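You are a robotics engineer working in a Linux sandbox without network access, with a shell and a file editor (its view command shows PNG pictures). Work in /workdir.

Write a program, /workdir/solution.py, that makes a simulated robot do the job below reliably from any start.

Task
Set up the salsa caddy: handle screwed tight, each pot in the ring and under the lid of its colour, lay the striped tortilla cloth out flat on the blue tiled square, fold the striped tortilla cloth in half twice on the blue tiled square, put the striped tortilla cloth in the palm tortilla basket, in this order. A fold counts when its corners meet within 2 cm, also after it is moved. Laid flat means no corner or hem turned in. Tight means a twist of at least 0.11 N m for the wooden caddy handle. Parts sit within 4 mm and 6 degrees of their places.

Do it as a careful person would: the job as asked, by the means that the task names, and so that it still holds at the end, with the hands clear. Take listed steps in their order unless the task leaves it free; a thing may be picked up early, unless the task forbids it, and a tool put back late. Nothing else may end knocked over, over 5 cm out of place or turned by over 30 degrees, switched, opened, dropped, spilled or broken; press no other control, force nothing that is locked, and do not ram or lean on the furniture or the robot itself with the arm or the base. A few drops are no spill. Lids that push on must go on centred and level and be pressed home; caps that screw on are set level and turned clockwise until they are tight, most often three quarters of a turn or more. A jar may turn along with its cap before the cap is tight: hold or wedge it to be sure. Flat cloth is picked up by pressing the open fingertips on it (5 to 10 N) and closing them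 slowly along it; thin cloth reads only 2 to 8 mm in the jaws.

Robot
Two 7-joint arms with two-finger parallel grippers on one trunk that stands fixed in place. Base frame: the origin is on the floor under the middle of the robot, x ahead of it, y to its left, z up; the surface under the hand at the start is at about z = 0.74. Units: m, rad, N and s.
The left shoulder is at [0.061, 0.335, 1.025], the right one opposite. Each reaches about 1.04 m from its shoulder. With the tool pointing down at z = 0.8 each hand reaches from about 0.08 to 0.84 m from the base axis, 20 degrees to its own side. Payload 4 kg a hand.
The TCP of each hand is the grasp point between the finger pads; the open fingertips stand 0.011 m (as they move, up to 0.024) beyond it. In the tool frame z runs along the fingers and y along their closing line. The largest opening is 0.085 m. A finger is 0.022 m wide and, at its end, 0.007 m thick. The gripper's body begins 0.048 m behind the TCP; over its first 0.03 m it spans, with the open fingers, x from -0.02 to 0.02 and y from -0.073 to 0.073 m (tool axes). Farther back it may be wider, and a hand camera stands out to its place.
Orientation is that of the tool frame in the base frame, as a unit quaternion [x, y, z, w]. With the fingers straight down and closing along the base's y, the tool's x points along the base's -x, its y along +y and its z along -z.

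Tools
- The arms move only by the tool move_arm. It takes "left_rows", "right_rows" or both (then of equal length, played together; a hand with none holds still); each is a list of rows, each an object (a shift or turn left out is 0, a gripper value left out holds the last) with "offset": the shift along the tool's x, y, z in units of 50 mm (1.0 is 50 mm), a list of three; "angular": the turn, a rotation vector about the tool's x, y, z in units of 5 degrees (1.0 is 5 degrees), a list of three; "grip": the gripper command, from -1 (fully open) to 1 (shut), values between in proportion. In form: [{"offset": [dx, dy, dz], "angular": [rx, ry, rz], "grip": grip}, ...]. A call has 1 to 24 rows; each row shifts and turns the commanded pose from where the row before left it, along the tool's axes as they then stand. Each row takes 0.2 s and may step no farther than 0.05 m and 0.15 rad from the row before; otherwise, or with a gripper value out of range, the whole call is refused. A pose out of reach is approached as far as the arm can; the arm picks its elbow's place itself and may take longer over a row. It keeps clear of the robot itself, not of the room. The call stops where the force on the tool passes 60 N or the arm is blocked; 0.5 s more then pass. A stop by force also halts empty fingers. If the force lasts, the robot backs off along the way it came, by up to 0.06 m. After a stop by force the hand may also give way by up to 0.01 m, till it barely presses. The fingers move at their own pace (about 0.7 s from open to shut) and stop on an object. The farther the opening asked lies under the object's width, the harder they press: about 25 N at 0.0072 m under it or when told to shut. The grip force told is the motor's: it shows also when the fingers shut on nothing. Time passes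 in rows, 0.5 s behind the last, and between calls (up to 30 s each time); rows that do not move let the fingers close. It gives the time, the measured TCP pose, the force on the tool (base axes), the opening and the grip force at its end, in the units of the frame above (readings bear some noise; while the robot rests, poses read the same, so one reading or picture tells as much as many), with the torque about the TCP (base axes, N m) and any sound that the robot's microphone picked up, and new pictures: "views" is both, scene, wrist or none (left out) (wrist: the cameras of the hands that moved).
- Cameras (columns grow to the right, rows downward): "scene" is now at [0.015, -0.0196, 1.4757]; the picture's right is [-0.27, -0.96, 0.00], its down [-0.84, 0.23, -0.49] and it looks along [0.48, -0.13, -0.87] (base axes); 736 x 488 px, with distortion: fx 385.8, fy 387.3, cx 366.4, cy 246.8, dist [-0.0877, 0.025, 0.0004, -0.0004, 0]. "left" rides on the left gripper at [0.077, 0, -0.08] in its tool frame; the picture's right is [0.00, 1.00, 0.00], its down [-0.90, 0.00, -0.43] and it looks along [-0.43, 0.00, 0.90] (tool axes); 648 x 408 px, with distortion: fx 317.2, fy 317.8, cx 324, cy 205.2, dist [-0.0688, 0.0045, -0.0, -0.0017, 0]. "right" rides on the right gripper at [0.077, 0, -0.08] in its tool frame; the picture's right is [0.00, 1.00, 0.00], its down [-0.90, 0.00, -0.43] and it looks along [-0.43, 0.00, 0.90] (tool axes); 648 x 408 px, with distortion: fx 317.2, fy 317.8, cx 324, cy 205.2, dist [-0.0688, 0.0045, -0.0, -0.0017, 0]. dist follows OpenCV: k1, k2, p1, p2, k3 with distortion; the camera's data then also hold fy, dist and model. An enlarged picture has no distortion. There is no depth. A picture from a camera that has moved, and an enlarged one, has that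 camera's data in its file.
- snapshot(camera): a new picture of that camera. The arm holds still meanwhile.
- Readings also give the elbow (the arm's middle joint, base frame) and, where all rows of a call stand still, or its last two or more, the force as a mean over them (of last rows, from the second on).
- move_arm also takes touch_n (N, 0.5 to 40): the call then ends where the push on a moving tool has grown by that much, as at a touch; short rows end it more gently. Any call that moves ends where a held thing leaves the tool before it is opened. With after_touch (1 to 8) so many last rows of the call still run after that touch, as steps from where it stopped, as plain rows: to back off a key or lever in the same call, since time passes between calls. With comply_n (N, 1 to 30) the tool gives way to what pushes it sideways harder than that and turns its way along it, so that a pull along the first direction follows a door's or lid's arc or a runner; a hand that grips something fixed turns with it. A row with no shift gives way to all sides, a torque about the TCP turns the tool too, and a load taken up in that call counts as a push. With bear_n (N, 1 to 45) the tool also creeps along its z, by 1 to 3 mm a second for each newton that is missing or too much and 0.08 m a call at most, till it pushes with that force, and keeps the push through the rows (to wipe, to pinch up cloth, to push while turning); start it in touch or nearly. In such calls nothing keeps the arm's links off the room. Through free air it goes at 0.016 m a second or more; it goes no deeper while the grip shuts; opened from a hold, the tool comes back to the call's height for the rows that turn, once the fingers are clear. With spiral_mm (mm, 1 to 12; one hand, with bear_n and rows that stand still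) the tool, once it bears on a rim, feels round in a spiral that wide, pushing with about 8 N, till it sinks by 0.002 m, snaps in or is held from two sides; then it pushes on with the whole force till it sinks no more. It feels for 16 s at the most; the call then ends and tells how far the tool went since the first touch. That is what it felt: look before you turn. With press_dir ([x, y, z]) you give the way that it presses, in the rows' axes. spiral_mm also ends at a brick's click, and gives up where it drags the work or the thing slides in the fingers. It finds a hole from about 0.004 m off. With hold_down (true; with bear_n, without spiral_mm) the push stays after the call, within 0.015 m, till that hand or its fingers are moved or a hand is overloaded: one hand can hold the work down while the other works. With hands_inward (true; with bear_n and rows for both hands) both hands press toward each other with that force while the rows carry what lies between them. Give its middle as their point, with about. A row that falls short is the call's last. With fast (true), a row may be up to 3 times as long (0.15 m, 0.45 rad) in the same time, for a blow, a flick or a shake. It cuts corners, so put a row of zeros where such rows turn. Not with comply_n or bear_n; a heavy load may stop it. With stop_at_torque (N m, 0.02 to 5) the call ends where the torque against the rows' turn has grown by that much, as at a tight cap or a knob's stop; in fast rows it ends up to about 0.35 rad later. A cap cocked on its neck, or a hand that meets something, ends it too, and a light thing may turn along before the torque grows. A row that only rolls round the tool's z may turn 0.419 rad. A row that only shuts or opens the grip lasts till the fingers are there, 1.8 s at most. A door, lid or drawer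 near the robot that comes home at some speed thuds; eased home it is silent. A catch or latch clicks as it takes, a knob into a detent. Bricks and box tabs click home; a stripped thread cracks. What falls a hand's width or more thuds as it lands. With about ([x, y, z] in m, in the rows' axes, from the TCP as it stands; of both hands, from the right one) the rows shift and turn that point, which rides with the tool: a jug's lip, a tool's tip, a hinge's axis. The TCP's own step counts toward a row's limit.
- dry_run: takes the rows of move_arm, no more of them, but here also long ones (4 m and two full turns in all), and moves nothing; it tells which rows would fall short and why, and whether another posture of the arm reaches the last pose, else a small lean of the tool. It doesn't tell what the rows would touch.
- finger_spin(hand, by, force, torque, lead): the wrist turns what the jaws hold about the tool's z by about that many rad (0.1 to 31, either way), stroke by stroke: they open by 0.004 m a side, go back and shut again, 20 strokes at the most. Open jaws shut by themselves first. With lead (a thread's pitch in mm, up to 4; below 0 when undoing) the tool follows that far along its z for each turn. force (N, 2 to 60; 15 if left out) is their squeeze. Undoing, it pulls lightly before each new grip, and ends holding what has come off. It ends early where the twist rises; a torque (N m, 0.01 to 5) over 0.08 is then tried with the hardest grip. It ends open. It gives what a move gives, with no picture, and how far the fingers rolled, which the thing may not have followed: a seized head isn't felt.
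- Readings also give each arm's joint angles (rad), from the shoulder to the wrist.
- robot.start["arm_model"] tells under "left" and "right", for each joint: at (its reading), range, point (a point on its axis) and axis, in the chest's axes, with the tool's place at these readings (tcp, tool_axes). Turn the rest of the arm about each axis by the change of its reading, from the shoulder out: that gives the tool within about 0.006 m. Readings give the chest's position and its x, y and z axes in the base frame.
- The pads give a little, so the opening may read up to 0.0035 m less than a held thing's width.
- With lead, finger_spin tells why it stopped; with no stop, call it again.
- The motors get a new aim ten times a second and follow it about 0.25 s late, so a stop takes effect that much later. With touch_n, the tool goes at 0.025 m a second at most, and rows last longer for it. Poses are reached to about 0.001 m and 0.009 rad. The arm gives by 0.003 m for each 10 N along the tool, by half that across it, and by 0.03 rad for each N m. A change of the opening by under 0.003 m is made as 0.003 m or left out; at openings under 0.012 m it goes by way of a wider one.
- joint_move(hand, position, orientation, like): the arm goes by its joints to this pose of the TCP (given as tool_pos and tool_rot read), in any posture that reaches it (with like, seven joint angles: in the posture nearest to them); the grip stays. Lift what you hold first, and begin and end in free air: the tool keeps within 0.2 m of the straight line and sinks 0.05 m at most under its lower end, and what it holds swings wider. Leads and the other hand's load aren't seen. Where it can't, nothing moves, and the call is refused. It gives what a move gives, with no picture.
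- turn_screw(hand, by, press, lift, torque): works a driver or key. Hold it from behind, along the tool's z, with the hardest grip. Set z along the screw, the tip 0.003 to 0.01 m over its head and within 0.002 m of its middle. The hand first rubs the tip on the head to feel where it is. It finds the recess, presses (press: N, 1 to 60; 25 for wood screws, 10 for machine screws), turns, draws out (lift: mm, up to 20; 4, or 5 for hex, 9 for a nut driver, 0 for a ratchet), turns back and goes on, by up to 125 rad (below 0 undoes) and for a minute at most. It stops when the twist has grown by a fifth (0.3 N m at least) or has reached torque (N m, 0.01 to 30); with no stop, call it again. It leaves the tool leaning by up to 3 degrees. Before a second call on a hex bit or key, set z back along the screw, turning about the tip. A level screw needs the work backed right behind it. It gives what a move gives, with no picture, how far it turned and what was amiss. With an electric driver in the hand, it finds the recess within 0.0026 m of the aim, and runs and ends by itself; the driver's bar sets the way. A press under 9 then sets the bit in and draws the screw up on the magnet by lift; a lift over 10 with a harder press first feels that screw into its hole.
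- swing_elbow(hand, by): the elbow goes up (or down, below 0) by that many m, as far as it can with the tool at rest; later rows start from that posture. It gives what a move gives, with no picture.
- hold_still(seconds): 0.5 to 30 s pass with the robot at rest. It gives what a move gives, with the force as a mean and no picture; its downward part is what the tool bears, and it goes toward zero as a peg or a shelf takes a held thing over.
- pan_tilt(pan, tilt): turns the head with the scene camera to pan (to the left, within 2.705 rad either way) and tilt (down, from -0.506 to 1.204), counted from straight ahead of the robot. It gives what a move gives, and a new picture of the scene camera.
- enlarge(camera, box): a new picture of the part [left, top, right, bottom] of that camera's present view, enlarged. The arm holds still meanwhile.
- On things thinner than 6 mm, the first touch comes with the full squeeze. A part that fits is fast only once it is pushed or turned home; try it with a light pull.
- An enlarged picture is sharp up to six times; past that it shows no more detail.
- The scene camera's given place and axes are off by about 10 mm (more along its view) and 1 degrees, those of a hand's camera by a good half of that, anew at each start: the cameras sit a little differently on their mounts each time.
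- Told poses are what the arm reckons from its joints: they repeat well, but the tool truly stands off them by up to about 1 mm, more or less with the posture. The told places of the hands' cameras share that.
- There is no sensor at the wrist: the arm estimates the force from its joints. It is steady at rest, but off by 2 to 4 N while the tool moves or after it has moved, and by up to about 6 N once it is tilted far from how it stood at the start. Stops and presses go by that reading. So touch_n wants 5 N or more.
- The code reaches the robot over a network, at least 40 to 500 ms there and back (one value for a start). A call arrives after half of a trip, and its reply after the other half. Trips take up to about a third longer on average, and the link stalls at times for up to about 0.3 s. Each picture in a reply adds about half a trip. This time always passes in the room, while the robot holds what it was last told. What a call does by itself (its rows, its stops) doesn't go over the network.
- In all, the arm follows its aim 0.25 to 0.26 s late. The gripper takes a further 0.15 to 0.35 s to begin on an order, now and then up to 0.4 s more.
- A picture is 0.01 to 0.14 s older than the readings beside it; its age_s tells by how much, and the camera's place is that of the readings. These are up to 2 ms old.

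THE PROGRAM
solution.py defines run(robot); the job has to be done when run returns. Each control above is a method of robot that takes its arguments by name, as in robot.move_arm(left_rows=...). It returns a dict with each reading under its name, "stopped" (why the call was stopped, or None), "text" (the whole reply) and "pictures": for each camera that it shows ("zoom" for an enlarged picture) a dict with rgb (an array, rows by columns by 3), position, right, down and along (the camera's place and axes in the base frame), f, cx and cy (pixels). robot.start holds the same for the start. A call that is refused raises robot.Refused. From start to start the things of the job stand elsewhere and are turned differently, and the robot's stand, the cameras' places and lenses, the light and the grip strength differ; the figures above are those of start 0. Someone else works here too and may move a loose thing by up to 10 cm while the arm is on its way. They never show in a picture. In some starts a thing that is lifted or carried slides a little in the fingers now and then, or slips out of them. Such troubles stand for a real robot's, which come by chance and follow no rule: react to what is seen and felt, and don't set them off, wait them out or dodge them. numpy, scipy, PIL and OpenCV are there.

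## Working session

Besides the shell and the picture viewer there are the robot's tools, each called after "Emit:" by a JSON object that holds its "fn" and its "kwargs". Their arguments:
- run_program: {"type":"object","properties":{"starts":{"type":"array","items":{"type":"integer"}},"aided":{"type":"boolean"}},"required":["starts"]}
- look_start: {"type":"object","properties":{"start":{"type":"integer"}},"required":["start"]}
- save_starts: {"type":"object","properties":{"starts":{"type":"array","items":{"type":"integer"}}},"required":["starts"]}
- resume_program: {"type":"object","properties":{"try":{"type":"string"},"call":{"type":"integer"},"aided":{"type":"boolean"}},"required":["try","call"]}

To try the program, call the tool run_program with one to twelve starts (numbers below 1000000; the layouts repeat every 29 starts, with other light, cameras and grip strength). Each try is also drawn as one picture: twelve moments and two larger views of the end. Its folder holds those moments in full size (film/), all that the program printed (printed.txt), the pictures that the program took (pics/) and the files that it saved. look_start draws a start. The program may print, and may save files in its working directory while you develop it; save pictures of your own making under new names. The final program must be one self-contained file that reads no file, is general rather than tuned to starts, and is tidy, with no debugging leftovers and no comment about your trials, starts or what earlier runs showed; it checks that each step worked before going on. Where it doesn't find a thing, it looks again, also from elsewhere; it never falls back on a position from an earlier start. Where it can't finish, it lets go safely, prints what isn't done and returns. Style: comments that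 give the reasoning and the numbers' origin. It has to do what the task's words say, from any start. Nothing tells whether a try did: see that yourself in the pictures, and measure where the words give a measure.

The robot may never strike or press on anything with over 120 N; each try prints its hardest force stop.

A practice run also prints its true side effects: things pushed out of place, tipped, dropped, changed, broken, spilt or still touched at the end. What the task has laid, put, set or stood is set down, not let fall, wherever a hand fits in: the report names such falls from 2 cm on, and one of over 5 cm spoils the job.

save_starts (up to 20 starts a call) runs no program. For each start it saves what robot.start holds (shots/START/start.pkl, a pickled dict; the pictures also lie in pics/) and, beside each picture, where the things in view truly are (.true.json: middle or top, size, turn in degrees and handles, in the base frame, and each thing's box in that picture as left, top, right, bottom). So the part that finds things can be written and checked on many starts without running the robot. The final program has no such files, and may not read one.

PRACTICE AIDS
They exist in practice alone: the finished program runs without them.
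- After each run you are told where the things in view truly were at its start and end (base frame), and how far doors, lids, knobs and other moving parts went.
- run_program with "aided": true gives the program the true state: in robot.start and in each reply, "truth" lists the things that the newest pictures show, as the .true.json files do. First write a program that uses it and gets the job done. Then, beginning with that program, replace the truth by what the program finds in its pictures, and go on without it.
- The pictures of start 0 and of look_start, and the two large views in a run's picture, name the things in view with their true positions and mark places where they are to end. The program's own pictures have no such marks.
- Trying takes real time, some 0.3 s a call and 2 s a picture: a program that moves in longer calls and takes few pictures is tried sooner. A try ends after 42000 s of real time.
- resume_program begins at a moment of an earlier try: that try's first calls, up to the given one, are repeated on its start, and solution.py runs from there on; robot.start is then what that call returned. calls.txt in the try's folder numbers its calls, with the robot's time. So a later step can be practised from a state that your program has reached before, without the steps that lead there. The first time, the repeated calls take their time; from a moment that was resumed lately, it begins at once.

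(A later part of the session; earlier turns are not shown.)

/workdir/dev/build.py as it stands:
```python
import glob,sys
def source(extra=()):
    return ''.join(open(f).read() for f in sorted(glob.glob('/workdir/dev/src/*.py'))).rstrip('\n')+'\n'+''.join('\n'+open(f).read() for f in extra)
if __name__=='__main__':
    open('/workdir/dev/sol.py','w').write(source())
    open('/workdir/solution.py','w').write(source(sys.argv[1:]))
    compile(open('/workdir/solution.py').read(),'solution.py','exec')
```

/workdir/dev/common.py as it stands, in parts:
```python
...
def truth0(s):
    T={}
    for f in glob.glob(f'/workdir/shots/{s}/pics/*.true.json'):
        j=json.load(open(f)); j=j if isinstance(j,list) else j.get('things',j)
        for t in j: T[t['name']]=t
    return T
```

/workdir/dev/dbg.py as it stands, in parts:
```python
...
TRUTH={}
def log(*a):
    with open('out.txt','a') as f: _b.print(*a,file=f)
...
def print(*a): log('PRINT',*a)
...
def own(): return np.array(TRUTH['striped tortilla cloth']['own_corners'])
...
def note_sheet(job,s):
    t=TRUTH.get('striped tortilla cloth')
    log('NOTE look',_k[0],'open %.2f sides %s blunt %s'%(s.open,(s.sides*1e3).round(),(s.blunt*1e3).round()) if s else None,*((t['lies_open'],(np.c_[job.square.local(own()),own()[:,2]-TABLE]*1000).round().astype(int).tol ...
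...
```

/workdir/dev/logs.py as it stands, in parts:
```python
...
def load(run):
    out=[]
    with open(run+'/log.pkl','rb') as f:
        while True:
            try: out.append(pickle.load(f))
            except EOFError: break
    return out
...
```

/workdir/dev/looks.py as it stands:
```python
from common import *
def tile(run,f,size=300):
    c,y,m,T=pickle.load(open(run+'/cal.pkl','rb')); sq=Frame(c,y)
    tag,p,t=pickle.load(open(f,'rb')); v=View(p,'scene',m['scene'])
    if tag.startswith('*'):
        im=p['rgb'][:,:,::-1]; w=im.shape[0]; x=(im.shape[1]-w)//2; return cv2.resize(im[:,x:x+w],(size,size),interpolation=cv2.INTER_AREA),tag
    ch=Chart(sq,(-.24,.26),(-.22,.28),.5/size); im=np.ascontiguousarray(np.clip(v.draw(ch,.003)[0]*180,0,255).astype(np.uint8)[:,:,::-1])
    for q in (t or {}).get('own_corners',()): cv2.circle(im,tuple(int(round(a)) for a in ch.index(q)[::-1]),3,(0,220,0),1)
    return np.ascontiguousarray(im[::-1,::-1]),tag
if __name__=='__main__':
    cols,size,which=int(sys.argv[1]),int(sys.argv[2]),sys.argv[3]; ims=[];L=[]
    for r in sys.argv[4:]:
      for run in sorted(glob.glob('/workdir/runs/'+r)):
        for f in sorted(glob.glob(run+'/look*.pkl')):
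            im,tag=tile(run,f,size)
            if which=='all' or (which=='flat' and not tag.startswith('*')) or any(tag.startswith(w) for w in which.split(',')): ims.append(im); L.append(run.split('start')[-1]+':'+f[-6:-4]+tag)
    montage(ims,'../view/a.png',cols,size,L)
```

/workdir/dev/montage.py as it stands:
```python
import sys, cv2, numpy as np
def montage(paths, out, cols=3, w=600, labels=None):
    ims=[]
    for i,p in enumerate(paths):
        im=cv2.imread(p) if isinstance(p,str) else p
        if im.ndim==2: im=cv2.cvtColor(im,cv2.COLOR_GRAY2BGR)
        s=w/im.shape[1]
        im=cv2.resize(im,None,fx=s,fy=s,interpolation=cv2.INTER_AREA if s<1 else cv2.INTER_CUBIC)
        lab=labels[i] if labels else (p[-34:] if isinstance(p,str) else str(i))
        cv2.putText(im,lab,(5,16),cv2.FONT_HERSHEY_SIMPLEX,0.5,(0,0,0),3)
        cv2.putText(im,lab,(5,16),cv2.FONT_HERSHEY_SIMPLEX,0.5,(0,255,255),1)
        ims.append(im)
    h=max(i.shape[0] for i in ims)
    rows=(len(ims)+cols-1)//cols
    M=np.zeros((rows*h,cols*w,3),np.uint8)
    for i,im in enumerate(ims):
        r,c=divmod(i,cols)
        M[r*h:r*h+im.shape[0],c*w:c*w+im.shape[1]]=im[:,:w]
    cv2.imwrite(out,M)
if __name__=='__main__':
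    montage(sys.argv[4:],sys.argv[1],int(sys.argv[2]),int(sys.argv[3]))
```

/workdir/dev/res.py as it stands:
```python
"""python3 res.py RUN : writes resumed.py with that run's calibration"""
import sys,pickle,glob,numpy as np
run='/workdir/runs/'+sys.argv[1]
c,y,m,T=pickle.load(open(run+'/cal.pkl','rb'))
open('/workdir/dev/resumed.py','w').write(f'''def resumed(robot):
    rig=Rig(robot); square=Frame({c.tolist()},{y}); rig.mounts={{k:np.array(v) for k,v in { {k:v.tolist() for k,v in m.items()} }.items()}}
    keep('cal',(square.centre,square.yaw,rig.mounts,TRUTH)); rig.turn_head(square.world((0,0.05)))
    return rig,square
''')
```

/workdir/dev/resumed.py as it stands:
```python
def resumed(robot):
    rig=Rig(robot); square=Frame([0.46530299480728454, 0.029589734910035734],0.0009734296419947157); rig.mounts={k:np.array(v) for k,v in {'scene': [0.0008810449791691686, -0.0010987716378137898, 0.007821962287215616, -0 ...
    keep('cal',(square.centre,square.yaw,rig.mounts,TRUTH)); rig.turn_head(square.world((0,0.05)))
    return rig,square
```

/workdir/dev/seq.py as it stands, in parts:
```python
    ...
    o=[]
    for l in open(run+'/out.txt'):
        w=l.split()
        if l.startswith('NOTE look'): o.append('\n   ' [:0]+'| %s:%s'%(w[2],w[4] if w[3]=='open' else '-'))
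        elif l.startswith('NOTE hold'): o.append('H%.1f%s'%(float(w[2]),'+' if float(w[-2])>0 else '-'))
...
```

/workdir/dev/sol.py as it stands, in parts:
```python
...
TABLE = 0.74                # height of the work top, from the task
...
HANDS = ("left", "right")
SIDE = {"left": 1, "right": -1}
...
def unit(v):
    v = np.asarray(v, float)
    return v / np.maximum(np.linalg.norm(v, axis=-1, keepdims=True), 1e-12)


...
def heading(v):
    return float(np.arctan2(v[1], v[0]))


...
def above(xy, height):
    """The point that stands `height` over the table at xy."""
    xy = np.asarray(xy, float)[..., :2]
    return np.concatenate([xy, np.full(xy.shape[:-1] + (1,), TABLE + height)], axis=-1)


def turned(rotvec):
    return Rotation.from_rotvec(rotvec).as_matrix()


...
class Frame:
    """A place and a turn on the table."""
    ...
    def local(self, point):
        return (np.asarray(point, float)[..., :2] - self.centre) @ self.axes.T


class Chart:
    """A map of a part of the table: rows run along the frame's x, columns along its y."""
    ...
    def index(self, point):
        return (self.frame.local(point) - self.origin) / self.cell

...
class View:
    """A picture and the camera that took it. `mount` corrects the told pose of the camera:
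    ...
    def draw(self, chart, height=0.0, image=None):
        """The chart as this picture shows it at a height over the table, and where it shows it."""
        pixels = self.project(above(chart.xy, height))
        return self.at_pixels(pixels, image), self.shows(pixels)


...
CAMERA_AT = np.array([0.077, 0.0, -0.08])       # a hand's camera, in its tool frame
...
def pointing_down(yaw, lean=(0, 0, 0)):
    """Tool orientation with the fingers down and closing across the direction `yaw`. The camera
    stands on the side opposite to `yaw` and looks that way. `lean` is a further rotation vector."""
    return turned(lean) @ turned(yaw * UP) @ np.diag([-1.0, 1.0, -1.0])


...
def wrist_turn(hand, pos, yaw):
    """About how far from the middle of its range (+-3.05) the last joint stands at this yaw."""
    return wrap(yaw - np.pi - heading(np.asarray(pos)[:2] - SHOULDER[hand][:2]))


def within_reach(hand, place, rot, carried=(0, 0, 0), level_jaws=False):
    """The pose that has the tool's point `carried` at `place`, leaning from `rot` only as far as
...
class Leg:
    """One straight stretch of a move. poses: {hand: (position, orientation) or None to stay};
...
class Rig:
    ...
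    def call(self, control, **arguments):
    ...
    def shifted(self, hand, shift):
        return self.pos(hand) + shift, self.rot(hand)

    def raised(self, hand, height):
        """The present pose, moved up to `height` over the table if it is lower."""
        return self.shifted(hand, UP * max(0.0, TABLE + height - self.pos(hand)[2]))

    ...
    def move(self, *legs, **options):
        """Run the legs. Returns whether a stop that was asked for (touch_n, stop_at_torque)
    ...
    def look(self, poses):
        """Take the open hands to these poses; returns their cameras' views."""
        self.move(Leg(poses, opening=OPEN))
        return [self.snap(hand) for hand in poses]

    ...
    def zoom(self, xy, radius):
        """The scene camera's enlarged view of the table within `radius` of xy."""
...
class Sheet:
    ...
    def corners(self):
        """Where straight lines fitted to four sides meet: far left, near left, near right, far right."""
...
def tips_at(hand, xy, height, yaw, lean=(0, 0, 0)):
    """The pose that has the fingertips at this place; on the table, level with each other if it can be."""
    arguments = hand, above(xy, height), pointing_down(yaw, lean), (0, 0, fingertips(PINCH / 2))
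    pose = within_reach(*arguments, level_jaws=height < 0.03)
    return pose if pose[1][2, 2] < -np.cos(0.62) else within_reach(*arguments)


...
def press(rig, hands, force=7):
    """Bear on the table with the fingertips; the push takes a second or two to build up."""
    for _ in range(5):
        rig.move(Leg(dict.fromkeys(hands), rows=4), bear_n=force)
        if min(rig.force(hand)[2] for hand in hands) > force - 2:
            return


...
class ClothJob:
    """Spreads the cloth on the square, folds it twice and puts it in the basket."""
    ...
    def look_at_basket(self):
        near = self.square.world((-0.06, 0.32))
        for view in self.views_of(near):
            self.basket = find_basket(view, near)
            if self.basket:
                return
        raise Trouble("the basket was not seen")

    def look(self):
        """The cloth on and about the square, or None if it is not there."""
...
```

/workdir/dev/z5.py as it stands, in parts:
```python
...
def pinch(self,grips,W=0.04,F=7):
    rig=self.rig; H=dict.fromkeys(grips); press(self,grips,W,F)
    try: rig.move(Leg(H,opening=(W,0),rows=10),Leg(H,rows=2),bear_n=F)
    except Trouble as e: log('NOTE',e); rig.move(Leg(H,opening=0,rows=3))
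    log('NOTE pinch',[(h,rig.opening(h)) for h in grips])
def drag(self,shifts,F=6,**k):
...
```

View /workdir/view/a.png

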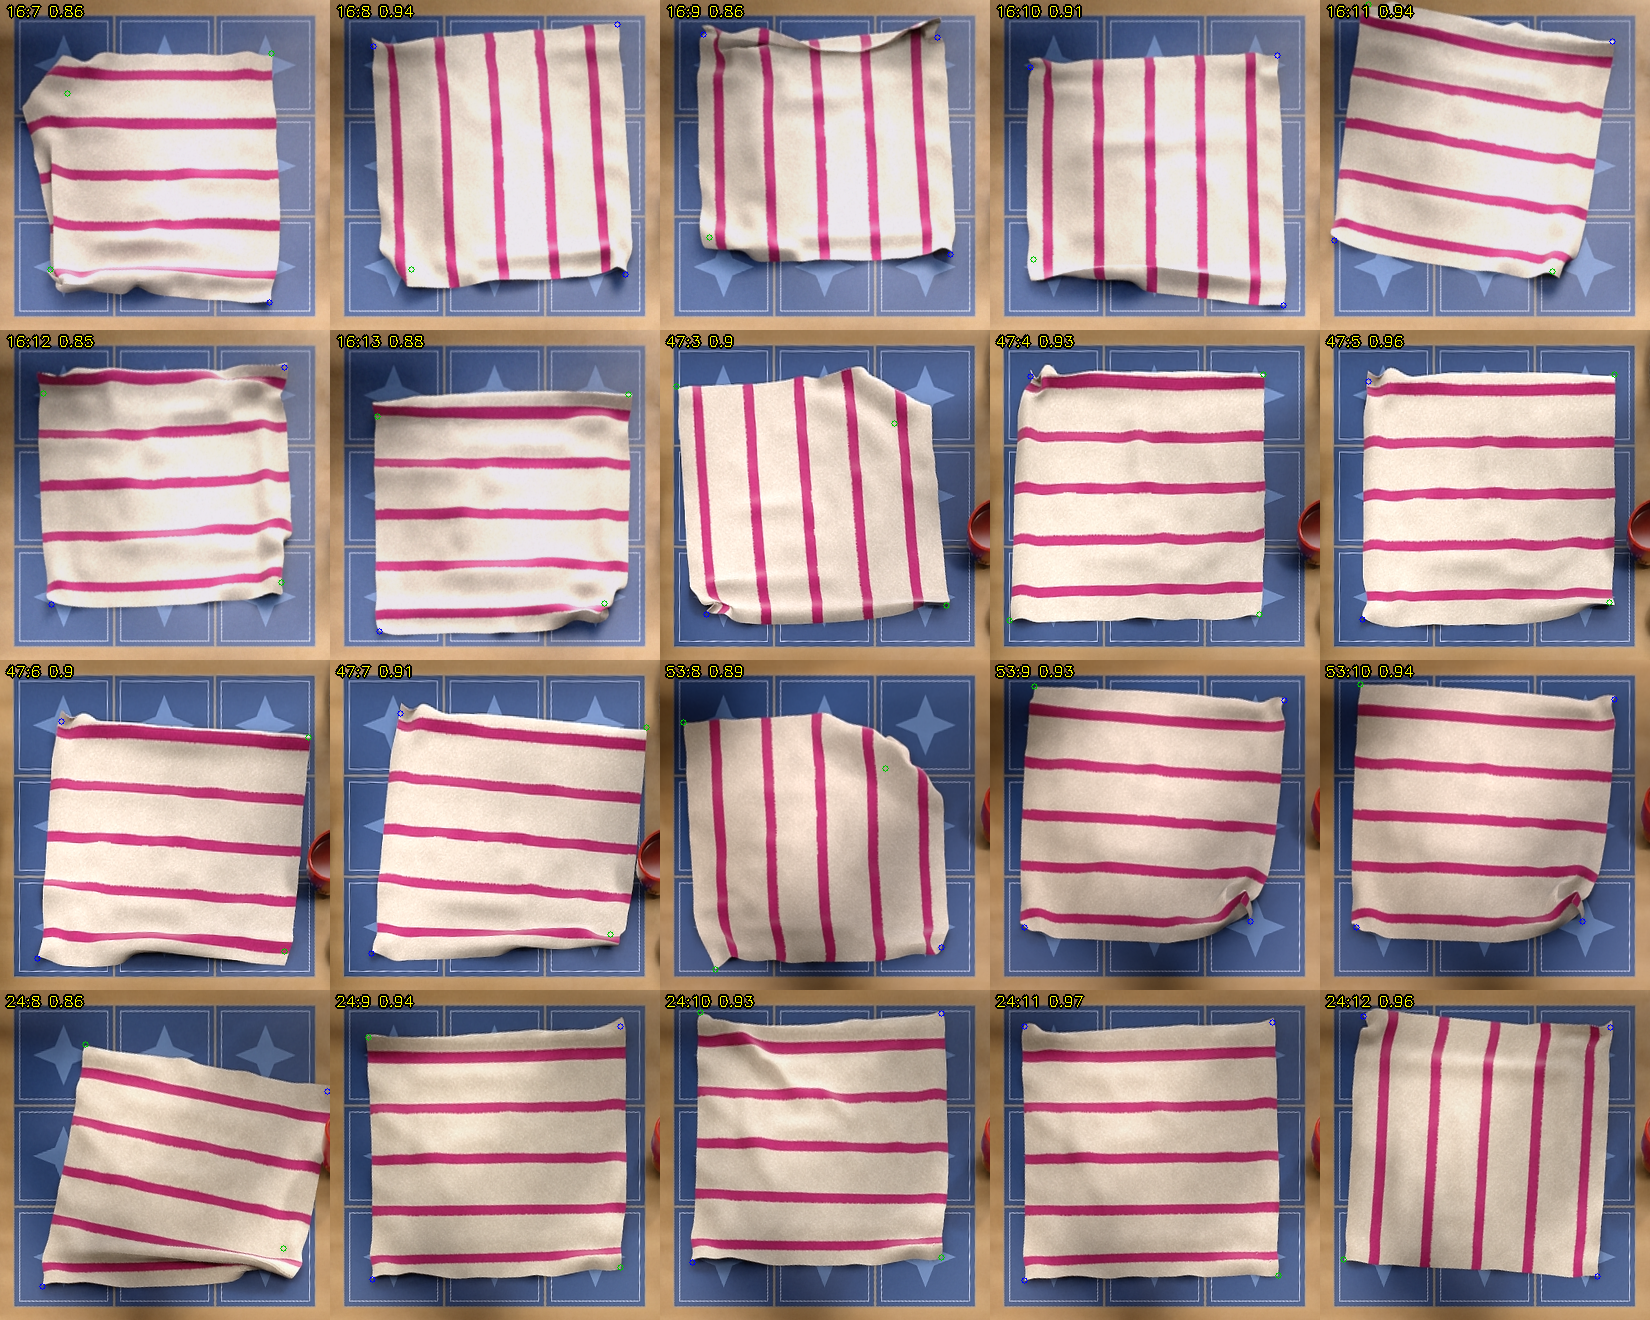

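```bash
cd /workdir/dev && cat > lk.py <<'E'
"""lk.py COLS SIZE RUNPREFIX start:look,look ..."""
from looks import *
import re
def pinches(run):
    out={};k=0;last=''
    for l in open(run+'/out.txt'):
        if l.startswith('NOTE look'): k=int(l.split()[2])
        if l.startswith('  #'): last=l
        if l.startswith('NOTE pinch'): out.setdefault(k,[]).extend((eval(p),float(o)) for p,o in re.findall(r'p=(\[.*?\]).*? o=([-\d.e]+)',last))
    return out
cols,size=int(sys.argv[1]),int(sys.argv[2]); ims=[];L=[]
for a in sys.argv[4:]:
    s,ks=a.split(':'); run=f'/workdir/runs/{sys.argv[3]}_start{s}'; P=pinches(run)
    c,y,m,T=pickle.load(open(run+'/cal.pkl','rb')); sq=Frame(c,y)
    if '-' in ks: ks=','.join(map(str,range(int(ks.split('-')[0]),int(ks.split('-')[1])+1)))
    for k in ks.split(','):
        if not os.path.exists(f'{run}/look{int(k):02d}.pkl'): continue
        tag,p,t=pickle.load(open(f'{run}/look{int(k):02d}.pkl','rb'))
        if tag=='*': ims.append(tile(run,f'{run}/look{int(k):02d}.pkl',size)[0]); L.append(f'{s}:{k}'); continue
        v=View(p,'scene',m['scene']); ch=Chart(sq,(-.19,.19),(-.19,.19),.38/size)
        im=np.ascontiguousarray(np.clip(v.draw(ch,.003)[0]*170,0,255).astype(np.uint8)[:size,:size,::-1][::-1,::-1])
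        px=lambda q:tuple(size-1-int(round(a)) for a in ch.index(q)[::-1])
        for i,q in enumerate(t['own_corners'] if t else ()):
            col=(0,160,0) if q[2]<.7425 else (255,0,0); cv2.circle(im,px(q),2,col,1); cv2.putText(im,'ABCD'[i],px(q),0,.45,col,1)
        for q,o in P.get(int(k),()): cv2.drawMarker(im,px(q),(0,0,0),cv2.MARKER_CROSS,10,1)
        ims.append(im); L.append(f"{s}:{k} {t['lies_open'] if t else ''} "+' '.join('%.1f'%(o*1e3) for q,o in P.get(int(k),())))
montage(ims,'../view/a.png',cols,size,L)
E
python3 lk.py 6 280 019 53:2-8 47:2,3,8,9,10,11 14:2-5 16:4-7 8:9-11
```

```text
(no output)
```

View /workdir/view/a.png

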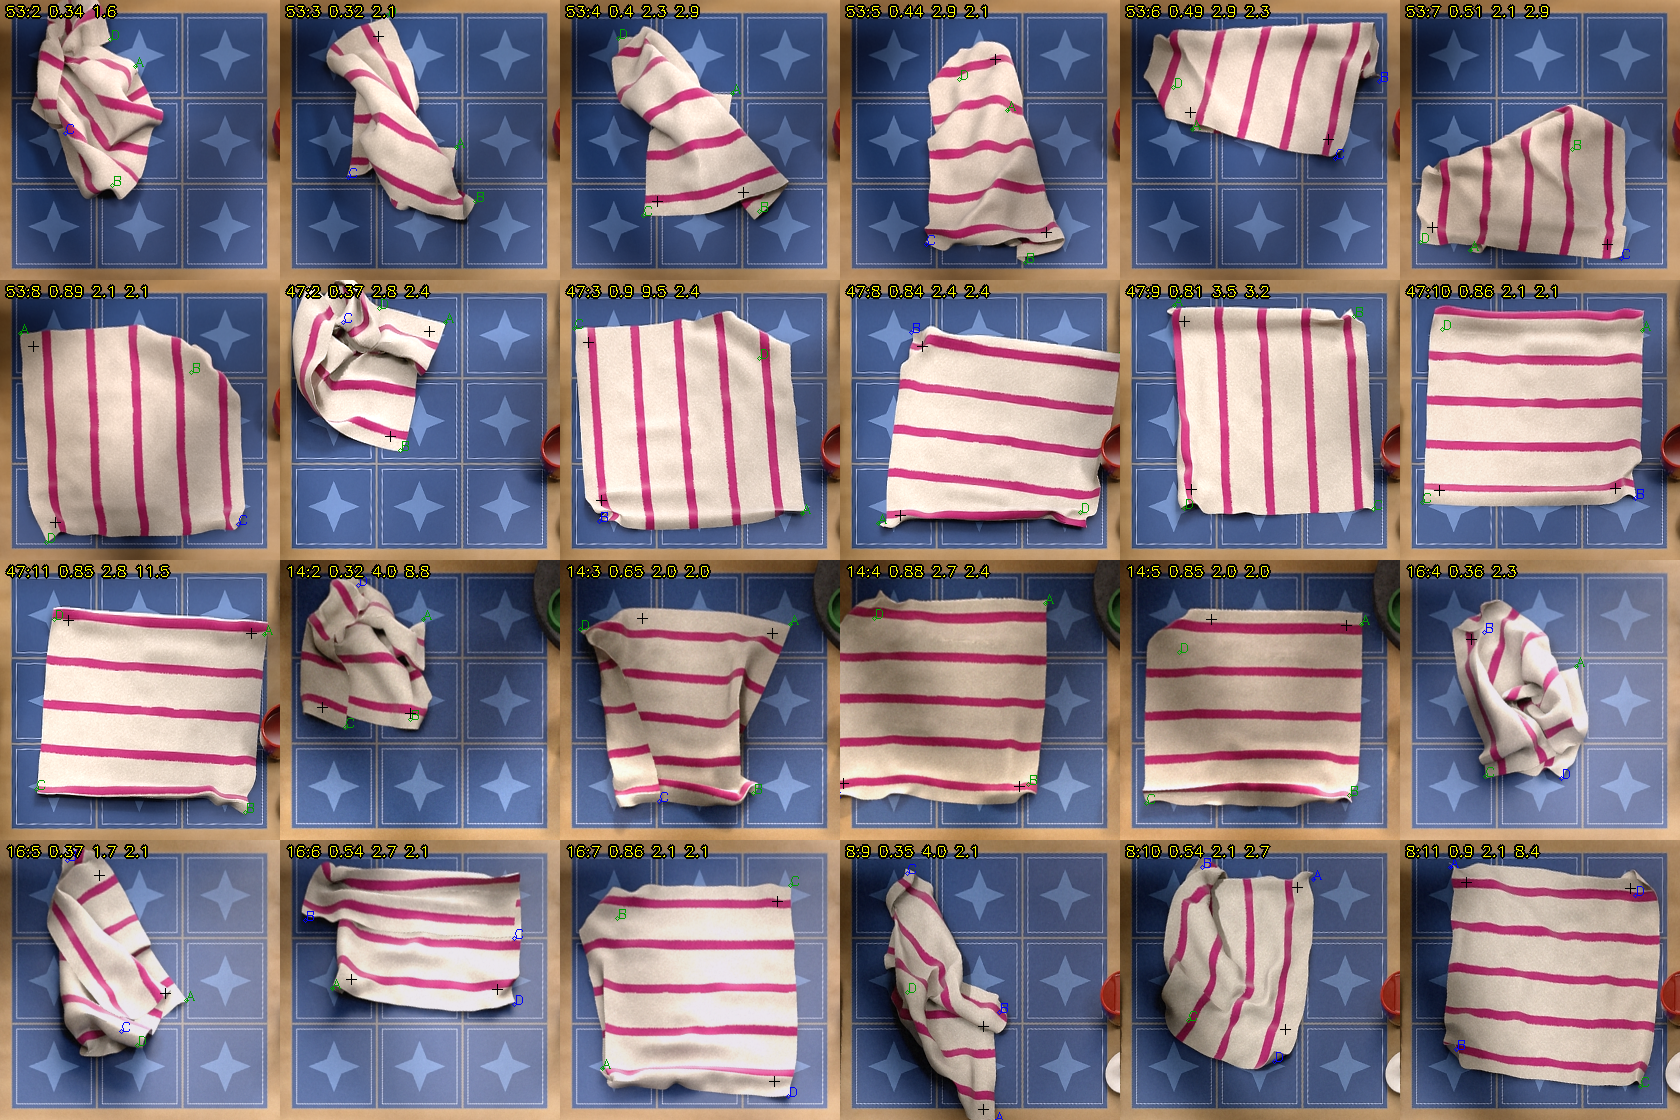

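```bash
cd /workdir/runs && for s in 47 14 53 16; do grep -B2 -E "NOTE look (3|4|7|8|9) " 019_start$s/out.txt | grep -v "basket\|^--" | cut -c1-28 | paste - - | tr '\n' ';'; echo; done; sed -n 66,80p 019_start47/calls.txt | cut -c1-100; grep -B6 -A1 "left the tool" 019_start8/out.txt | cut -c1-330 | head -12;  grep -B3 "left the tool" 019_start14/out.txt | cut -c1-330 | head -5; grep -h -B1 "NOTE stretched True" 019*/out.txt | grep -o "F=\[[^]]*\]" | paste - - | awk '{print $2,$5}' | tr -d ',' | tr '\n' ';'
```

```text
  #62 enlarge scene	NOTE look 3 open 0.91 sides ;  #80 enlarge scene	NOTE look 4 open 0.93 sides ;  #127 enlarge scene	NOTE look 7 open 0.91 sides ;  #143 enlarge scene	NOTE look 8 open 0.82 sides ;  #161 enlarge scene	NOTE look 9 open 0.83 sides ;
  #62 enlarge scene	NOTE look 3 open 0.63 sides ;  #79 enlarge scene	NOTE look 4 open 0.89 sides ;  #127 enlarge scene	NOTE look 7 open 0.78 sides ;  #144 enlarge scene	NOTE look 8 open 0.90 sides ;  #161 enlarge scene	NOTE look 9 open 0.89 sides ;
  #57 enlarge scene	NOTE look 3 open 0.31 sides ;  #70 enlarge scene	NOTE look 4 open 0.39 sides ;  #121 enlarge scene	NOTE look 7 open 0.52 sides ;  #138 enlarge scene	NOTE look 8 open 0.89 sides ;  #156 enlarge scene	NOTE look 9 open 0.93 sides ;
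  #59 enlarge scene	NOTE look 3 open 0.37 sides ;  #73 enlarge scene	NOTE look 4 open 0.35 sides ;  #121 enlarge scene	NOTE look 7 open 0.86 sides ;  #140 enlarge scene	NOTE look 8 open 0.94 sides ;  #157 enlarge scene	NOTE look 9 open 0.86 sides ;
66 154.9 s move_arm
67 163.4 s move_arm
68 168.8 s move_arm
69 170.9 s move_arm
70 172.1 s move_arm
71 173.3 s move_arm
72 174.2 s move_arm
73 179.8 s move_arm
74 181.4 s move_arm
75 182.8 s move_arm
76 184.7 s move_arm
77 187.5 s move_arm
78 190.7 s move_arm
79 190.8 s enlarge
80 191.1 s enlarge
  #133 move_arm t=371.9 real=1504 {'bear_n': 7} l[4] p=[0.5552, 0.1933, 0.7632] F=[-0.7, 0.0, 6.8] Mz=-0.09 o=0.0407 g=1.5 q7=-1.527 e=[0.3371, 0.1638, 1.295] r[4] p=[0.5808, 0.0012, 0.7635] F=[-2.6, 0.8, 6.7] Mz=0.13 o=0.0403 g=1.5 q7=-1.731 e=[0.3229, -0.0782, 1.2361]  
  #134 move_arm t=380.6 real=1547 {'bear_n': 7} l[13] p=[0.555, 0.1935, 0.7654] F=[-1.7, -0.1, 7.1] Mz=-0.11 o=0.0023 g=10.4 q7=-1.525 e=[0.3339, 0.1649, 1.298] r[13] p=[0.5804, 0.0012, 0.7653] F=[0.2, -0.1, 6.6] Mz=0.04 o=0.008 g=13.6 q7=-1.731 e=[0.3219, -0.0791, 1.2381]  
NOTE pinch [0.0023, 0.008] [10.4, 13.6]
  #135 move_arm t=386.1 real=1580  l[23] p=[0.4264, 0.1281, 1.0922] F=[-0.5, 0.4, 0.1] Mz=-0.21 o=0.0023 g=11.1 q7=-1.916 e=[0.134, 0.239, 1.4291] r[23] p=[0.4266, -0.066, 1.0917] F=[-1.0, 0.5, 2.3] Mz=0.0 o=0.008 g=14.2 q7=-2.002 e=[0.146, -0.2031, 1.4168]  
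  #136 move_arm t=387.5 real=1587  l[3] p=[0.4267, 0.1284, 1.0918] F=[-0.4, 0.3, 0.2] Mz=-0.2 o=0.0023 g=10.5 q7=-1.915 e=[0.1349, 0.238, 1.4289] r[3] p=[0.4267, -0.066, 1.0915] F=[-0.8, 0.3, 2.6] Mz=-0.05 o=0.008 g=13.6 q7=-2.009 e=[0.146, -0.2031, 1.4168]  
NOTE lifted [0.0023, 0.008]
  #137 move_arm t=388.7 real=1593 {'touch_n': 4} l[7] p=[0.4263, 0.1416, 1.0927] F=[0.2, -0.2, -0.1] Mz=-0.21 o=0.0023 g=10.7 q7=-1.885 e=[0.132, 0.2448, 1.431] r[7] p=[0.4265, -0.0798, 1.0935] F=[0.1, 0.3, 0.7] Mz=0.1 o=0.0 g=20.1 q7=-1.988 e=[0.1429, -0.2108, 1.4201] stopped in row 3 (right hand): the held thing left the tool;
PRINT flatten: stopped in row 3 (right hand): the held thing left the tool; the commanded pose is now the measured one
  #138 move_arm t=390.9 real=1601  r[4] p=[0.4265, -0.0796, 1.0936] F=[-0.2, 0.6, 0.4] Mz=0.1 o=0.0399 g=0.0 q7=-1.988 e=[0.1429, -0.2108, 1.4201]  
  #115 move_arm t=287.1 real=1211 {'bear_n': 7} l[4] p=[0.5375, 0.1444, 0.763] F=[0.8, -2.3, 7.4] Mz=0.21 o=0.0408 g=1.1 q7=-1.515 e=[0.3209, 0.1443, 1.298] r[4] p=[0.5349, -0.0391, 0.7636] F=[-0.3, 0.4, 6.8] Mz=0.16 o=0.04 g=0.6 q7=-1.962 e=[0.3209, -0.1279, 1.286]  
  #116 move_arm t=297.4 real=1279 {'bear_n': 7} l[13] p=[0.5383, 0.1441, 0.7664] F=[0.9, -2.4, 8.0] Mz=0.12 o=0.0064 g=13.5 q7=-1.522 e=[0.3179, 0.144, 1.3001] r[13] p=[0.5352, -0.038, 0.7664] F=[-1.5, 1.3, 6.3] Mz=0.13 o=0.0088 g=17.2 q7=-1.958 e=[0.3189, -0.129, 1.2879]  
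NOTE pinch [0.0064, 0.0088] [13.5, 17.2]
  #117 move_arm t=298.9 real=1289  l[23] p=[0.5373, 0.1444, 0.808] F=[-0.4, -0.6, 0.0] Mz=0.01 o=0.002 g=34.4 q7=-1.552 e=[0.2991, 0.1508, 1.3212] r[23] p=[0.5346, -0.0399, 0.8077] F=[-0.2, -0.2, 0.8] Mz=0.02 o=0.0 g=28.5 q7=-1.967 e=[0.305, -0.1381, 1.3081] stopped in row 4 (right hand): the held thing left the tool; the comman
PRINT flatten: stopped in row 4 (right hand): the held thing left the tool; the commanded pose is now the measured one
-1.2 0.3;-2.2 1.1;-1.9 0.1;-2.7 2.8;-2.4 1.1;-2.6 1.8;-5.0 2.5;-2.3 2.4;-2.6 0.9;-2.9 2.5;-2.5 1.9;-2.3 3.4;-2.3 0.3;-0.7 2.2;-1.1 -0.1;-1.9 2.6;-2.0 2.0;-0.9 2.1;-2.2 2.4;0.5 -1.5;-1.0 0.9;-2.6 1.4;-1.1 1.6;-0.8 3.2;-1.8 2.3;-2.0 1.8;-2.2 3.5;-1.0 0.8;-0.3 0.8;-1.3 0.3;-1.7 1.0;0.8 0.2;-0.3 -0.2;-2.8 1.2;-2.7 3.8;-2.6 0.1;0.3 -0.4;-1.2 0.6;-0.4 0.8;-2.6 0.7;-2.6 1.2;-1.4 1.3;-2.2 1.3;-0.6 1.8;1.0 1.3;-0.7 0.7;-2.0 2.9;-2.8 3.3;
```

```bash
cd /workdir/dev && python3 res.py 019_start47 && cat > z8.py <<'E'
def closeup(rig,hand,xy,yaw,lean=0.5,h=0.13):
    rot=pointing_down(yaw)@turned([0,-lean+0.44,0])
    along=rot@[-0.43,0,0.9]
    eye=above(xy,0)-along*h/ -along[2]
    rig.look({hand:within_reach(hand,eye,rot,CAMERA_AT)})
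    rig.call('enlarge',camera=hand,box=[234,145,414,265])
def iron(c,hand,a,b,pin,force):
    rig=c.rig; other=[h for h in HANDS if h!=hand][0]
    def yaw_of(h,xy,y): return min((y,y+np.pi),key=lambda t:abs(wrist_turn(h,xy,t)))
    y=yaw_of(hand,a,heading(b-a)+np.pi/2); yo=-SIDE[other]*np.pi/2
    rig.move(Leg({hand:tips_at(hand,a,.17,y),other:tips_at(other,pin,.17,yo)},opening=0),Leg({hand:tips_at(hand,a,.005,y),other:tips_at(other,pin,.004,yo)},.15))
    press(rig,HANDS,force)
    rig.move(Leg({hand:rig.shifted(hand,np.append(b-a,0)),other:None},.03),bear_n=force)
    rig.move(Leg({h:rig.raised(h,.2) for h in HANDS}))
def run(robot):
    rig,sq=resumed(robot)
    try:
        c=ClothJob(rig,sq,np.array(TRUTH['stone caddy base']['centre'][:2]))
        s=c.look(); note_sheet(c,s); c.look_at_basket()
        k=s.corners[0]+0.02*unit(s.centre-s.corners[0])
        for y in (np.pi,-np.pi/2,np.pi/2): closeup(rig,'left',k,y,0.6,0.16)
        d=unit(s.corners[0]-s.centre)
        iron(c,'left',s.corners[0]-.06*d,s.corners[0]+.02*d,s.corners[0]-.28*d,12)
        s=c.look(); note_sheet(c,s)
        for y in (np.pi,-np.pi/2,np.pi/2): closeup(rig,'left',k,y,0.6,0.16)
    except Exception: log(_tb.format_exc())
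E
python3 build.py dbg.py resumed.py z8.py
```

```text
(no output)
```

Emit:
{"fn": "resume_program", "kwargs": {"try": "019_start47", "call": 80, "aided": true}}

```text
start 47: the program ran to its end; ended at 238 s after 31 calls; force stops 0; side effects: none; picture: runs/020_start47/film.png
truly, at the start (base frame, m): stone caddy base middle [0.658, -0.358, 0.756], turned 92.0 degrees; red salsa pot middle [0.455, -0.256, 0.765], turned -4.0 degrees; red pot lid middle [0.373, -0.584, 0.761], turned -153.0 degrees; green salsa pot middle [0.499, -0.383, 0.769], turned 38.0 degrees; green pot lid middle [0.346, -0.379, 0.763], turned 87.0 degrees; white cream pot middle [0.395, -0.47, 0.769], turned -126.0 degrees; white pot lid middle [0.37, -0.291, 0.763], turned 167.0 degrees; wooden caddy handle middle [0.455, -0.545, 0.81], turned -90.0 degrees; striped tortilla cloth middle [0.707, 0.329, 0.756], its own corners [[0.773, 0.249, 0.741], [0.765, 0.332, 0.744], [0.699, 0.348, 0.766], [0.747, 0.293, 0.77]], 21% lying open; blue tiled square top [0.515, -0.07, 0.74], turned 90.0 degrees; tortilla basket top [0.446, 0.239, 0.745], turned -95.0 degrees; palm tortilla basket middle [0.446, 0.239, 0.76], turned -95.0 degrees; purple prep board middle [0.425, -0.425, 0.744], turned -90.0 degrees
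truly, at the end (base frame, m): stone caddy base middle [0.658, -0.358, 0.756], turned 92.0 degrees; red salsa pot middle [0.455, -0.256, 0.765], turned -4.0 degrees; red pot lid middle [0.373, -0.584, 0.761], turned -153.0 degrees; green salsa pot middle [0.499, -0.383, 0.769], turned 38.0 degrees; green pot lid middle [0.346, -0.379, 0.763], turned 87.0 degrees; white cream pot middle [0.395, -0.47, 0.769], turned -126.0 degrees; white pot lid middle [0.37, -0.291, 0.763], turned 167.0 degrees; wooden caddy handle middle [0.455, -0.545, 0.81], turned -90.0 degrees; striped tortilla cloth middle [0.559, -0.018, 0.742], its own corners [[0.425, 0.112, 0.741], [0.703, 0.119, 0.758], [0.681, -0.159, 0.741], [0.407, -0.157, 0.741]], 88% lying open; blue tiled square top [0.515, -0.07, 0.74], turned 90.0 degrees; tortilla basket top [0.446, 0.239, 0.745], turned -95.0 degrees; palm tortilla basket middle [0.446, 0.239, 0.76], turned -95.0 degrees; purple prep board middle [0.425, -0.425, 0.744], turned -90.0 degrees; caddy leaflet middle [0.897, -0.24, 0.873], turned -91.0 degrees
```

```bash
cd /workdir/dev; R=$(ls -d ../runs/* | tail -1); echo $R; grep -v "^  #" $R/out.txt | cut -c1-200; grep bear_n $R/out.txt | tail -1 | cut -c1-330; python3 - $R <<'E'
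import sys,glob
from montage import montage
P=sorted(glob.glob(sys.argv[1]+'/pics/*zoom.png'),key=lambda p:int(p.split('/')[-1].split('_')[0]))[-7:]
P=P[:3]+P[4:]+P[3:4]
montage(P,'../view/a.png',3,420,[p.split('/')[-1][:-4] for p in P])
E
```

```text
../runs/020_start47
NOTE look 1 open 0.93 sides [286. 290. 281. 280.] blunt [17.  5.  7.  5.] 0.93 [[-145, 167, 1], [136, 143, 13], [138, -125, 1], [-139, -121, 1]]
NOTE basket 0.1745 [0.447  0.2373] -0.1047
NOTE look 2 open 0.89 sides [278. 270. 280. 283.] blunt [6. 1. 6. 4.] 0.88 [[-90, 183, 1], [188, 190, 18], [166, -88, 1], [-108, -86, 1]]
  #18 move_arm t=219.4 real=541 {'bear_n': 12} l[14] p=[0.6671, 0.0878, 0.765] F=[-4.8, -4.4, 12.3] Mz=-0.02 o=0.0 g=28.5 q7=0.286 e=[0.426, 0.2391, 1.2121] r[14] p=[0.4589, -0.1061, 0.7652] F=[5.6, 1.9, 13.1] Mz=0.0 o=0.0 g=28.7 q7=-1.859 e=[0.2892, -0.165, 1.337]  
```

View /workdir/view/a.png

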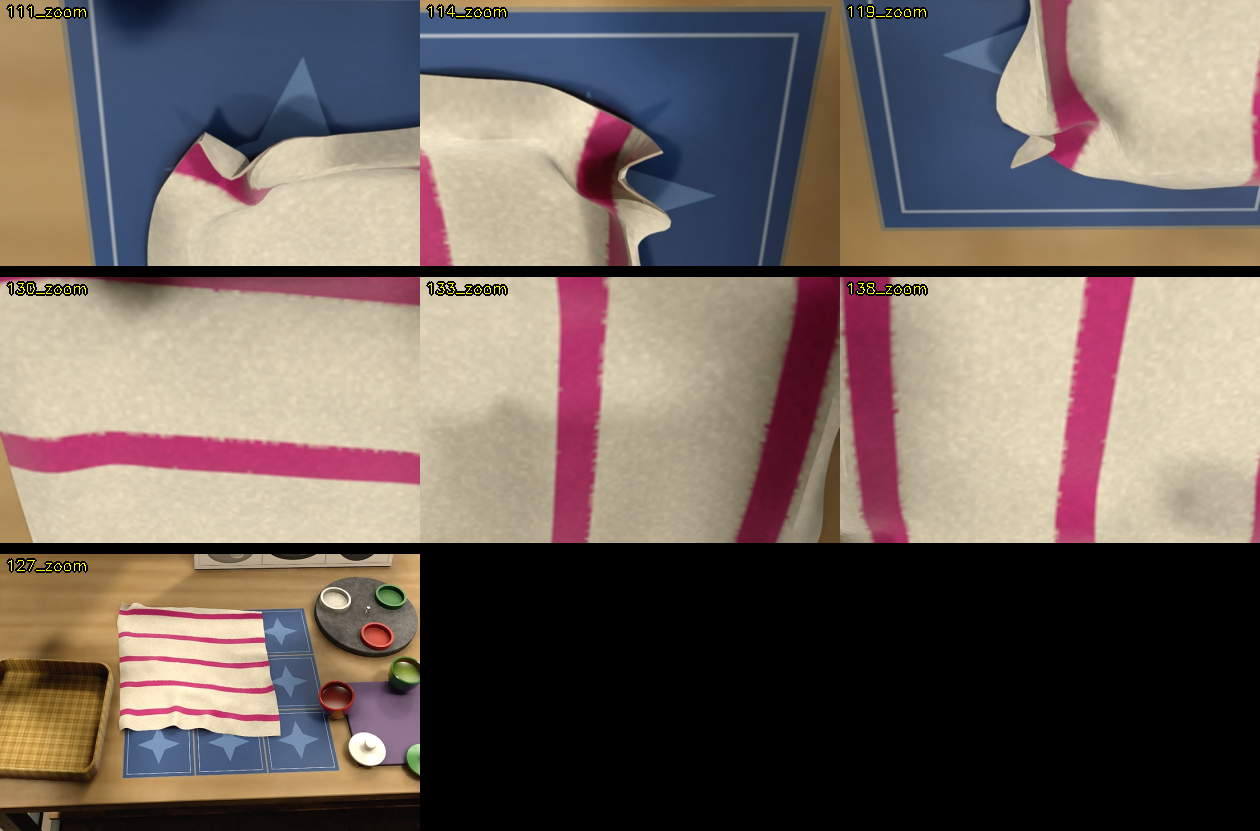

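```bash
cd /workdir/dev && cat > z8.py <<'E'
def closeup(rig,hand,xy,yaw,lean=0.6,h=0.16):
    rot=pointing_down(yaw)@turned([0,-lean+0.44,0])
    along=rot@[-0.43,0,0.9]
    eye=above(xy,0)-along*h/ -along[2]
    rig.look({hand:within_reach(hand,eye,rot,CAMERA_AT)})
    rig.call('enlarge',camera=hand,box=[214,132,434,278])
def yaw_of(h,xy,y): return min((y,y+np.pi),key=lambda t:abs(wrist_turn(h,xy,t)))
def pin(c,hand,xy,force=25):
    rig=c.rig; yo=-SIDE[hand]*np.pi/2
    rig.move(Leg({hand:tips_at(hand,xy,.17,yo)},opening=0.03),Leg({hand:tips_at(hand,xy,.004,yo)},.15))
    press(rig,[hand],force); rig.move(Leg({hand:None},rows=3),bear_n=force,hold_down=True)
def iron(c,hand,a,b,force,opening=0,to=None,across=True):
    rig=c.rig
    y=yaw_of(hand,a,heading(b-a)+np.pi/2*across)
    rig.move(Leg({hand:tips_at(hand,a,.1,y)},opening=opening),Leg({hand:tips_at(hand,a,.005,y)},.15))
    press(rig,[hand],force)
    rig.move(Leg({hand:rig.shifted(hand,np.append(b-a,0))},.03,(opening,to) if to else None,rows=8),bear_n=force)
    rig.move(Leg({hand:rig.raised(hand,.15)}))
def check(c,tag,i=1):
    B=own()[i]; closeup(c.rig,'left',B[:2]-.01,np.pi); log('NOTE',tag,TRUTH['striped tortilla cloth']['lies_open'],(np.c_[c.square.local(own()),own()[:,2]-TABLE]*1000).round().astype(int).tolist()); return own()[i][:2]
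def run(robot):
    rig,sq=resumed(robot)
    try:
        c=ClothJob(rig,sq,np.array(TRUTH['stone caddy base']['centre'][:2]))
        s=c.look(); note_sheet(c,s); B=own()[1][:2]
        pin(c,'right',B+(-.015,-.2))
        iron(c,'left',B+(-.004,-.07),B+(-.004,.03),6); B=check(c,'along hem')
        iron(c,'left',B+(-.004,-.015),B+(-.004,-.014),10,0,.03); B=check(c,'open on it')
        iron(c,'left',B+(-.003,.003),B+(.005,.03),10); B=check(c,'drag tip')
        rig.move(Leg({h:rig.raised(h,.2) for h in HANDS}))
        s=c.look(); note_sheet(c,s)
    except Exception: log(_tb.format_exc())
E
python3 build.py dbg.py resumed.py z8.py
cat > last.sh <<'E'
# last.sh N COLS W : notes of the newest run, montage of its last N zooms
cd /workdir/dev; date; R=$(ls -d ../runs/* | tail -1); echo $R; grep -v "^  #" $R/out.txt | cut -c1-200
python3 - $R $1 $2 $3 <<'F'
import sys,glob
from montage import montage
P=sorted(glob.glob(sys.argv[1]+'/pics/*zoom.png'),key=lambda p:int(p.split('/')[-1].split('_')[0]))[-int(sys.argv[2]):]
montage(P,'../view/a.png',int(sys.argv[3]),int(sys.argv[4]),[p.split('/')[-1][:-4] for p in P])
F
E
```

```text
(no output)
```

Emit:
{"fn": "resume_program", "kwargs": {"try": "019_start47", "call": 80, "aided": true}}

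```text
start 47: the program ran to its end; ended at 240 s after 32 calls; force stops 0; side effects: none; picture: runs/021_start47/film.png
truly, at the start (base frame, m): stone caddy base middle [0.658, -0.358, 0.756], turned 92.0 degrees; red salsa pot middle [0.455, -0.256, 0.765], turned -4.0 degrees; red pot lid middle [0.373, -0.584, 0.761], turned -153.0 degrees; green salsa pot middle [0.499, -0.383, 0.769], turned 38.0 degrees; green pot lid middle [0.346, -0.379, 0.763], turned 87.0 degrees; white cream pot middle [0.395, -0.47, 0.769], turned -126.0 degrees; white pot lid middle [0.37, -0.291, 0.763], turned 167.0 degrees; wooden caddy handle middle [0.455, -0.545, 0.81], turned -90.0 degrees; striped tortilla cloth middle [0.707, 0.329, 0.756], its own corners [[0.773, 0.249, 0.741], [0.765, 0.332, 0.744], [0.699, 0.348, 0.766], [0.747, 0.293, 0.77]], 21% lying open; blue tiled square top [0.515, -0.07, 0.74], turned 90.0 degrees; tortilla basket top [0.446, 0.239, 0.745], turned -95.0 degrees; palm tortilla basket middle [0.446, 0.239, 0.76], turned -95.0 degrees; purple prep board middle [0.425, -0.425, 0.744], turned -90.0 degrees
truly, at the end (base frame, m): stone caddy base middle [0.658, -0.358, 0.756], turned 92.0 degrees; red salsa pot middle [0.455, -0.256, 0.765], turned -4.0 degrees; green salsa pot middle [0.499, -0.383, 0.769], turned 38.0 degrees; green pot lid middle [0.346, -0.379, 0.763], turned 87.0 degrees; white cream pot middle [0.395, -0.47, 0.769], turned -126.0 degrees; white pot lid middle [0.37, -0.291, 0.763], turned 167.0 degrees; striped tortilla cloth middle [0.522, -0.046, 0.742], its own corners [[0.375, 0.1, 0.741], [0.668, 0.096, 0.747], [0.662, -0.191, 0.741], [0.381, -0.189, 0.741]], 97% lying open; blue tiled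 square top [0.515, -0.07, 0.74], turned 90.0 degrees; tortilla basket top [0.446, 0.239, 0.745], turned -95.0 degrees; caddy leaflet middle [0.897, -0.24, 0.873], turned -91.0 degrees; palm tortilla basket middle [0.446, 0.239, 0.76], turned -95.0 degrees; purple prep board middle [0.425, -0.425, 0.744], turned -90.0 degrees
```

```bash
bash /workdir/dev/last.sh 4 4 380
```

```text
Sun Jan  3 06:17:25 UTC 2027
../runs/021_start47
NOTE look 1 open 0.93 sides [286. 290. 281. 280.] blunt [17.  5.  7.  5.] 0.93 [[-145, 167, 1], [136, 143, 13], [138, -125, 1], [-139, -121, 1]]
NOTE along hem 0.93 [[-139, 170, 1], [144, 145, 9], [147, -117, 2], [-134, -118, 1]]
NOTE open on it 0.93 [[-139, 171, 1], [144, 150, 6], [147, -117, 2], [-134, -118, 1]]
NOTE drag tip 0.96 [[-140, 171, 1], [153, 168, 7], [147, -117, 2], [-134, -118, 1]]
Traceback (most recent call last):
  File "solution.py", line 1772, in run
    rig.move(Leg({h:rig.raised(h,.2) for h in HANDS}))
    ~~~~~~~~^^^^^^^^^^^^^^^^^^^^^^^^^^^^^^^^^^^^^^^^^^
  File "solution.py", line 442, in move
    raise Trouble("a pose was out of reach")
<run_path>.Trouble: a pose was out of reach
```

View /workdir/view/a.png

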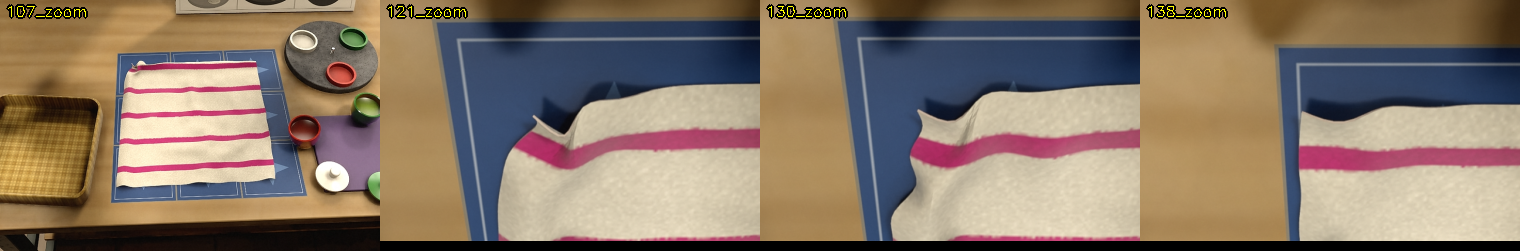

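```bash
cd /workdir/dev && grep -n -i "par\b\|perp\|along\|mode\|variant" z1.py z2.py z3.py z4.py z5.py | cut -c1-220 | head -30; python3 - <<'E'
from common import *
for s in (0,3,7,17,20):
    T=truth0(s); print(T['caddy leaflet'], T['blue tiled square']['top'])
E
python3 lk.py 6 280 019 17:9,10,12 18:4,5,6 24:12,13,14 37:10,11,13 43:8,9,11 45:7,8,10 46:7,8,10
```

```text
z1.py:4:def perp(v): return np.array([-v[1],v[0]])
z1.py:66:                P[h]=(self.sheet.hold(t,perp(to)),heading(to),0,np.append(-perp(to)*np.interp(d,[.08,.24],[.35,0]),0))
z1.py:68:                e=max(t.edges,key=lambda e:e@to); n=perp(e)*np.sign(perp(e)@t.inward)
z1.py:69:                c={'perp':n,'along':e,'cross':unit(e-n),'bis':unit(e+n)}[style]
z1.py:70:                P[h]=(self.sheet.hold(t,c),heading(perp(c)),heading(perp(c))-heading(e),np.zeros(3))
z1.py:81:        body=np.sign(perp(G['right'][0]-G['left'][0])@(self.sheet.centre-G['left'][0]))   # +1: body on far side
z1.py:119:                j=max((i+50,i-50),key=lambda j:abs(perp(ax)@(s.edge[j%len(s.edge)]-tail.point)))
z1.py:124:                p=s.hold(t,t.inward); y=self.best_yaw('left',p,heading(perp(t.inward)))
z1.py:138:        lean={h:np.append(-perp(e[h])*0.25*close,0) for h in HANDS}
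z1.py:147:VARS=[('perp',False,True),('perp',True,False),('along',False,False),('cross',False,False),('bis',False,True),('along',False,True)]
z2.py:13:            t=T[h]; e=max(t.edges,key=lambda e:-SIDE[h]*e[1]); n=perp(e)*np.sign(perp(e)@t.inward)
z3.py:13:            t=T[h]; e=max(t.edges,key=lambda e:-SIDE[h]*e[1]); nn=perp(e)*np.sign(perp(e)@t.inward)
{'name': 'caddy leaflet', 'centre': [0.804, -0.155, 0.873], 'size': [0.42, 0.193, 0.265], 'yaw': -94.0, 'tilt': 0, 'foot_top_z': [0.74, 1.005], 'box': [-16, 246, 286, 431]} [0.415, -0.12, 0.74]Traceback (most recent call last):
  File "<stdin>", line 3, in <module>
KeyError: 'caddy leaflet'
```

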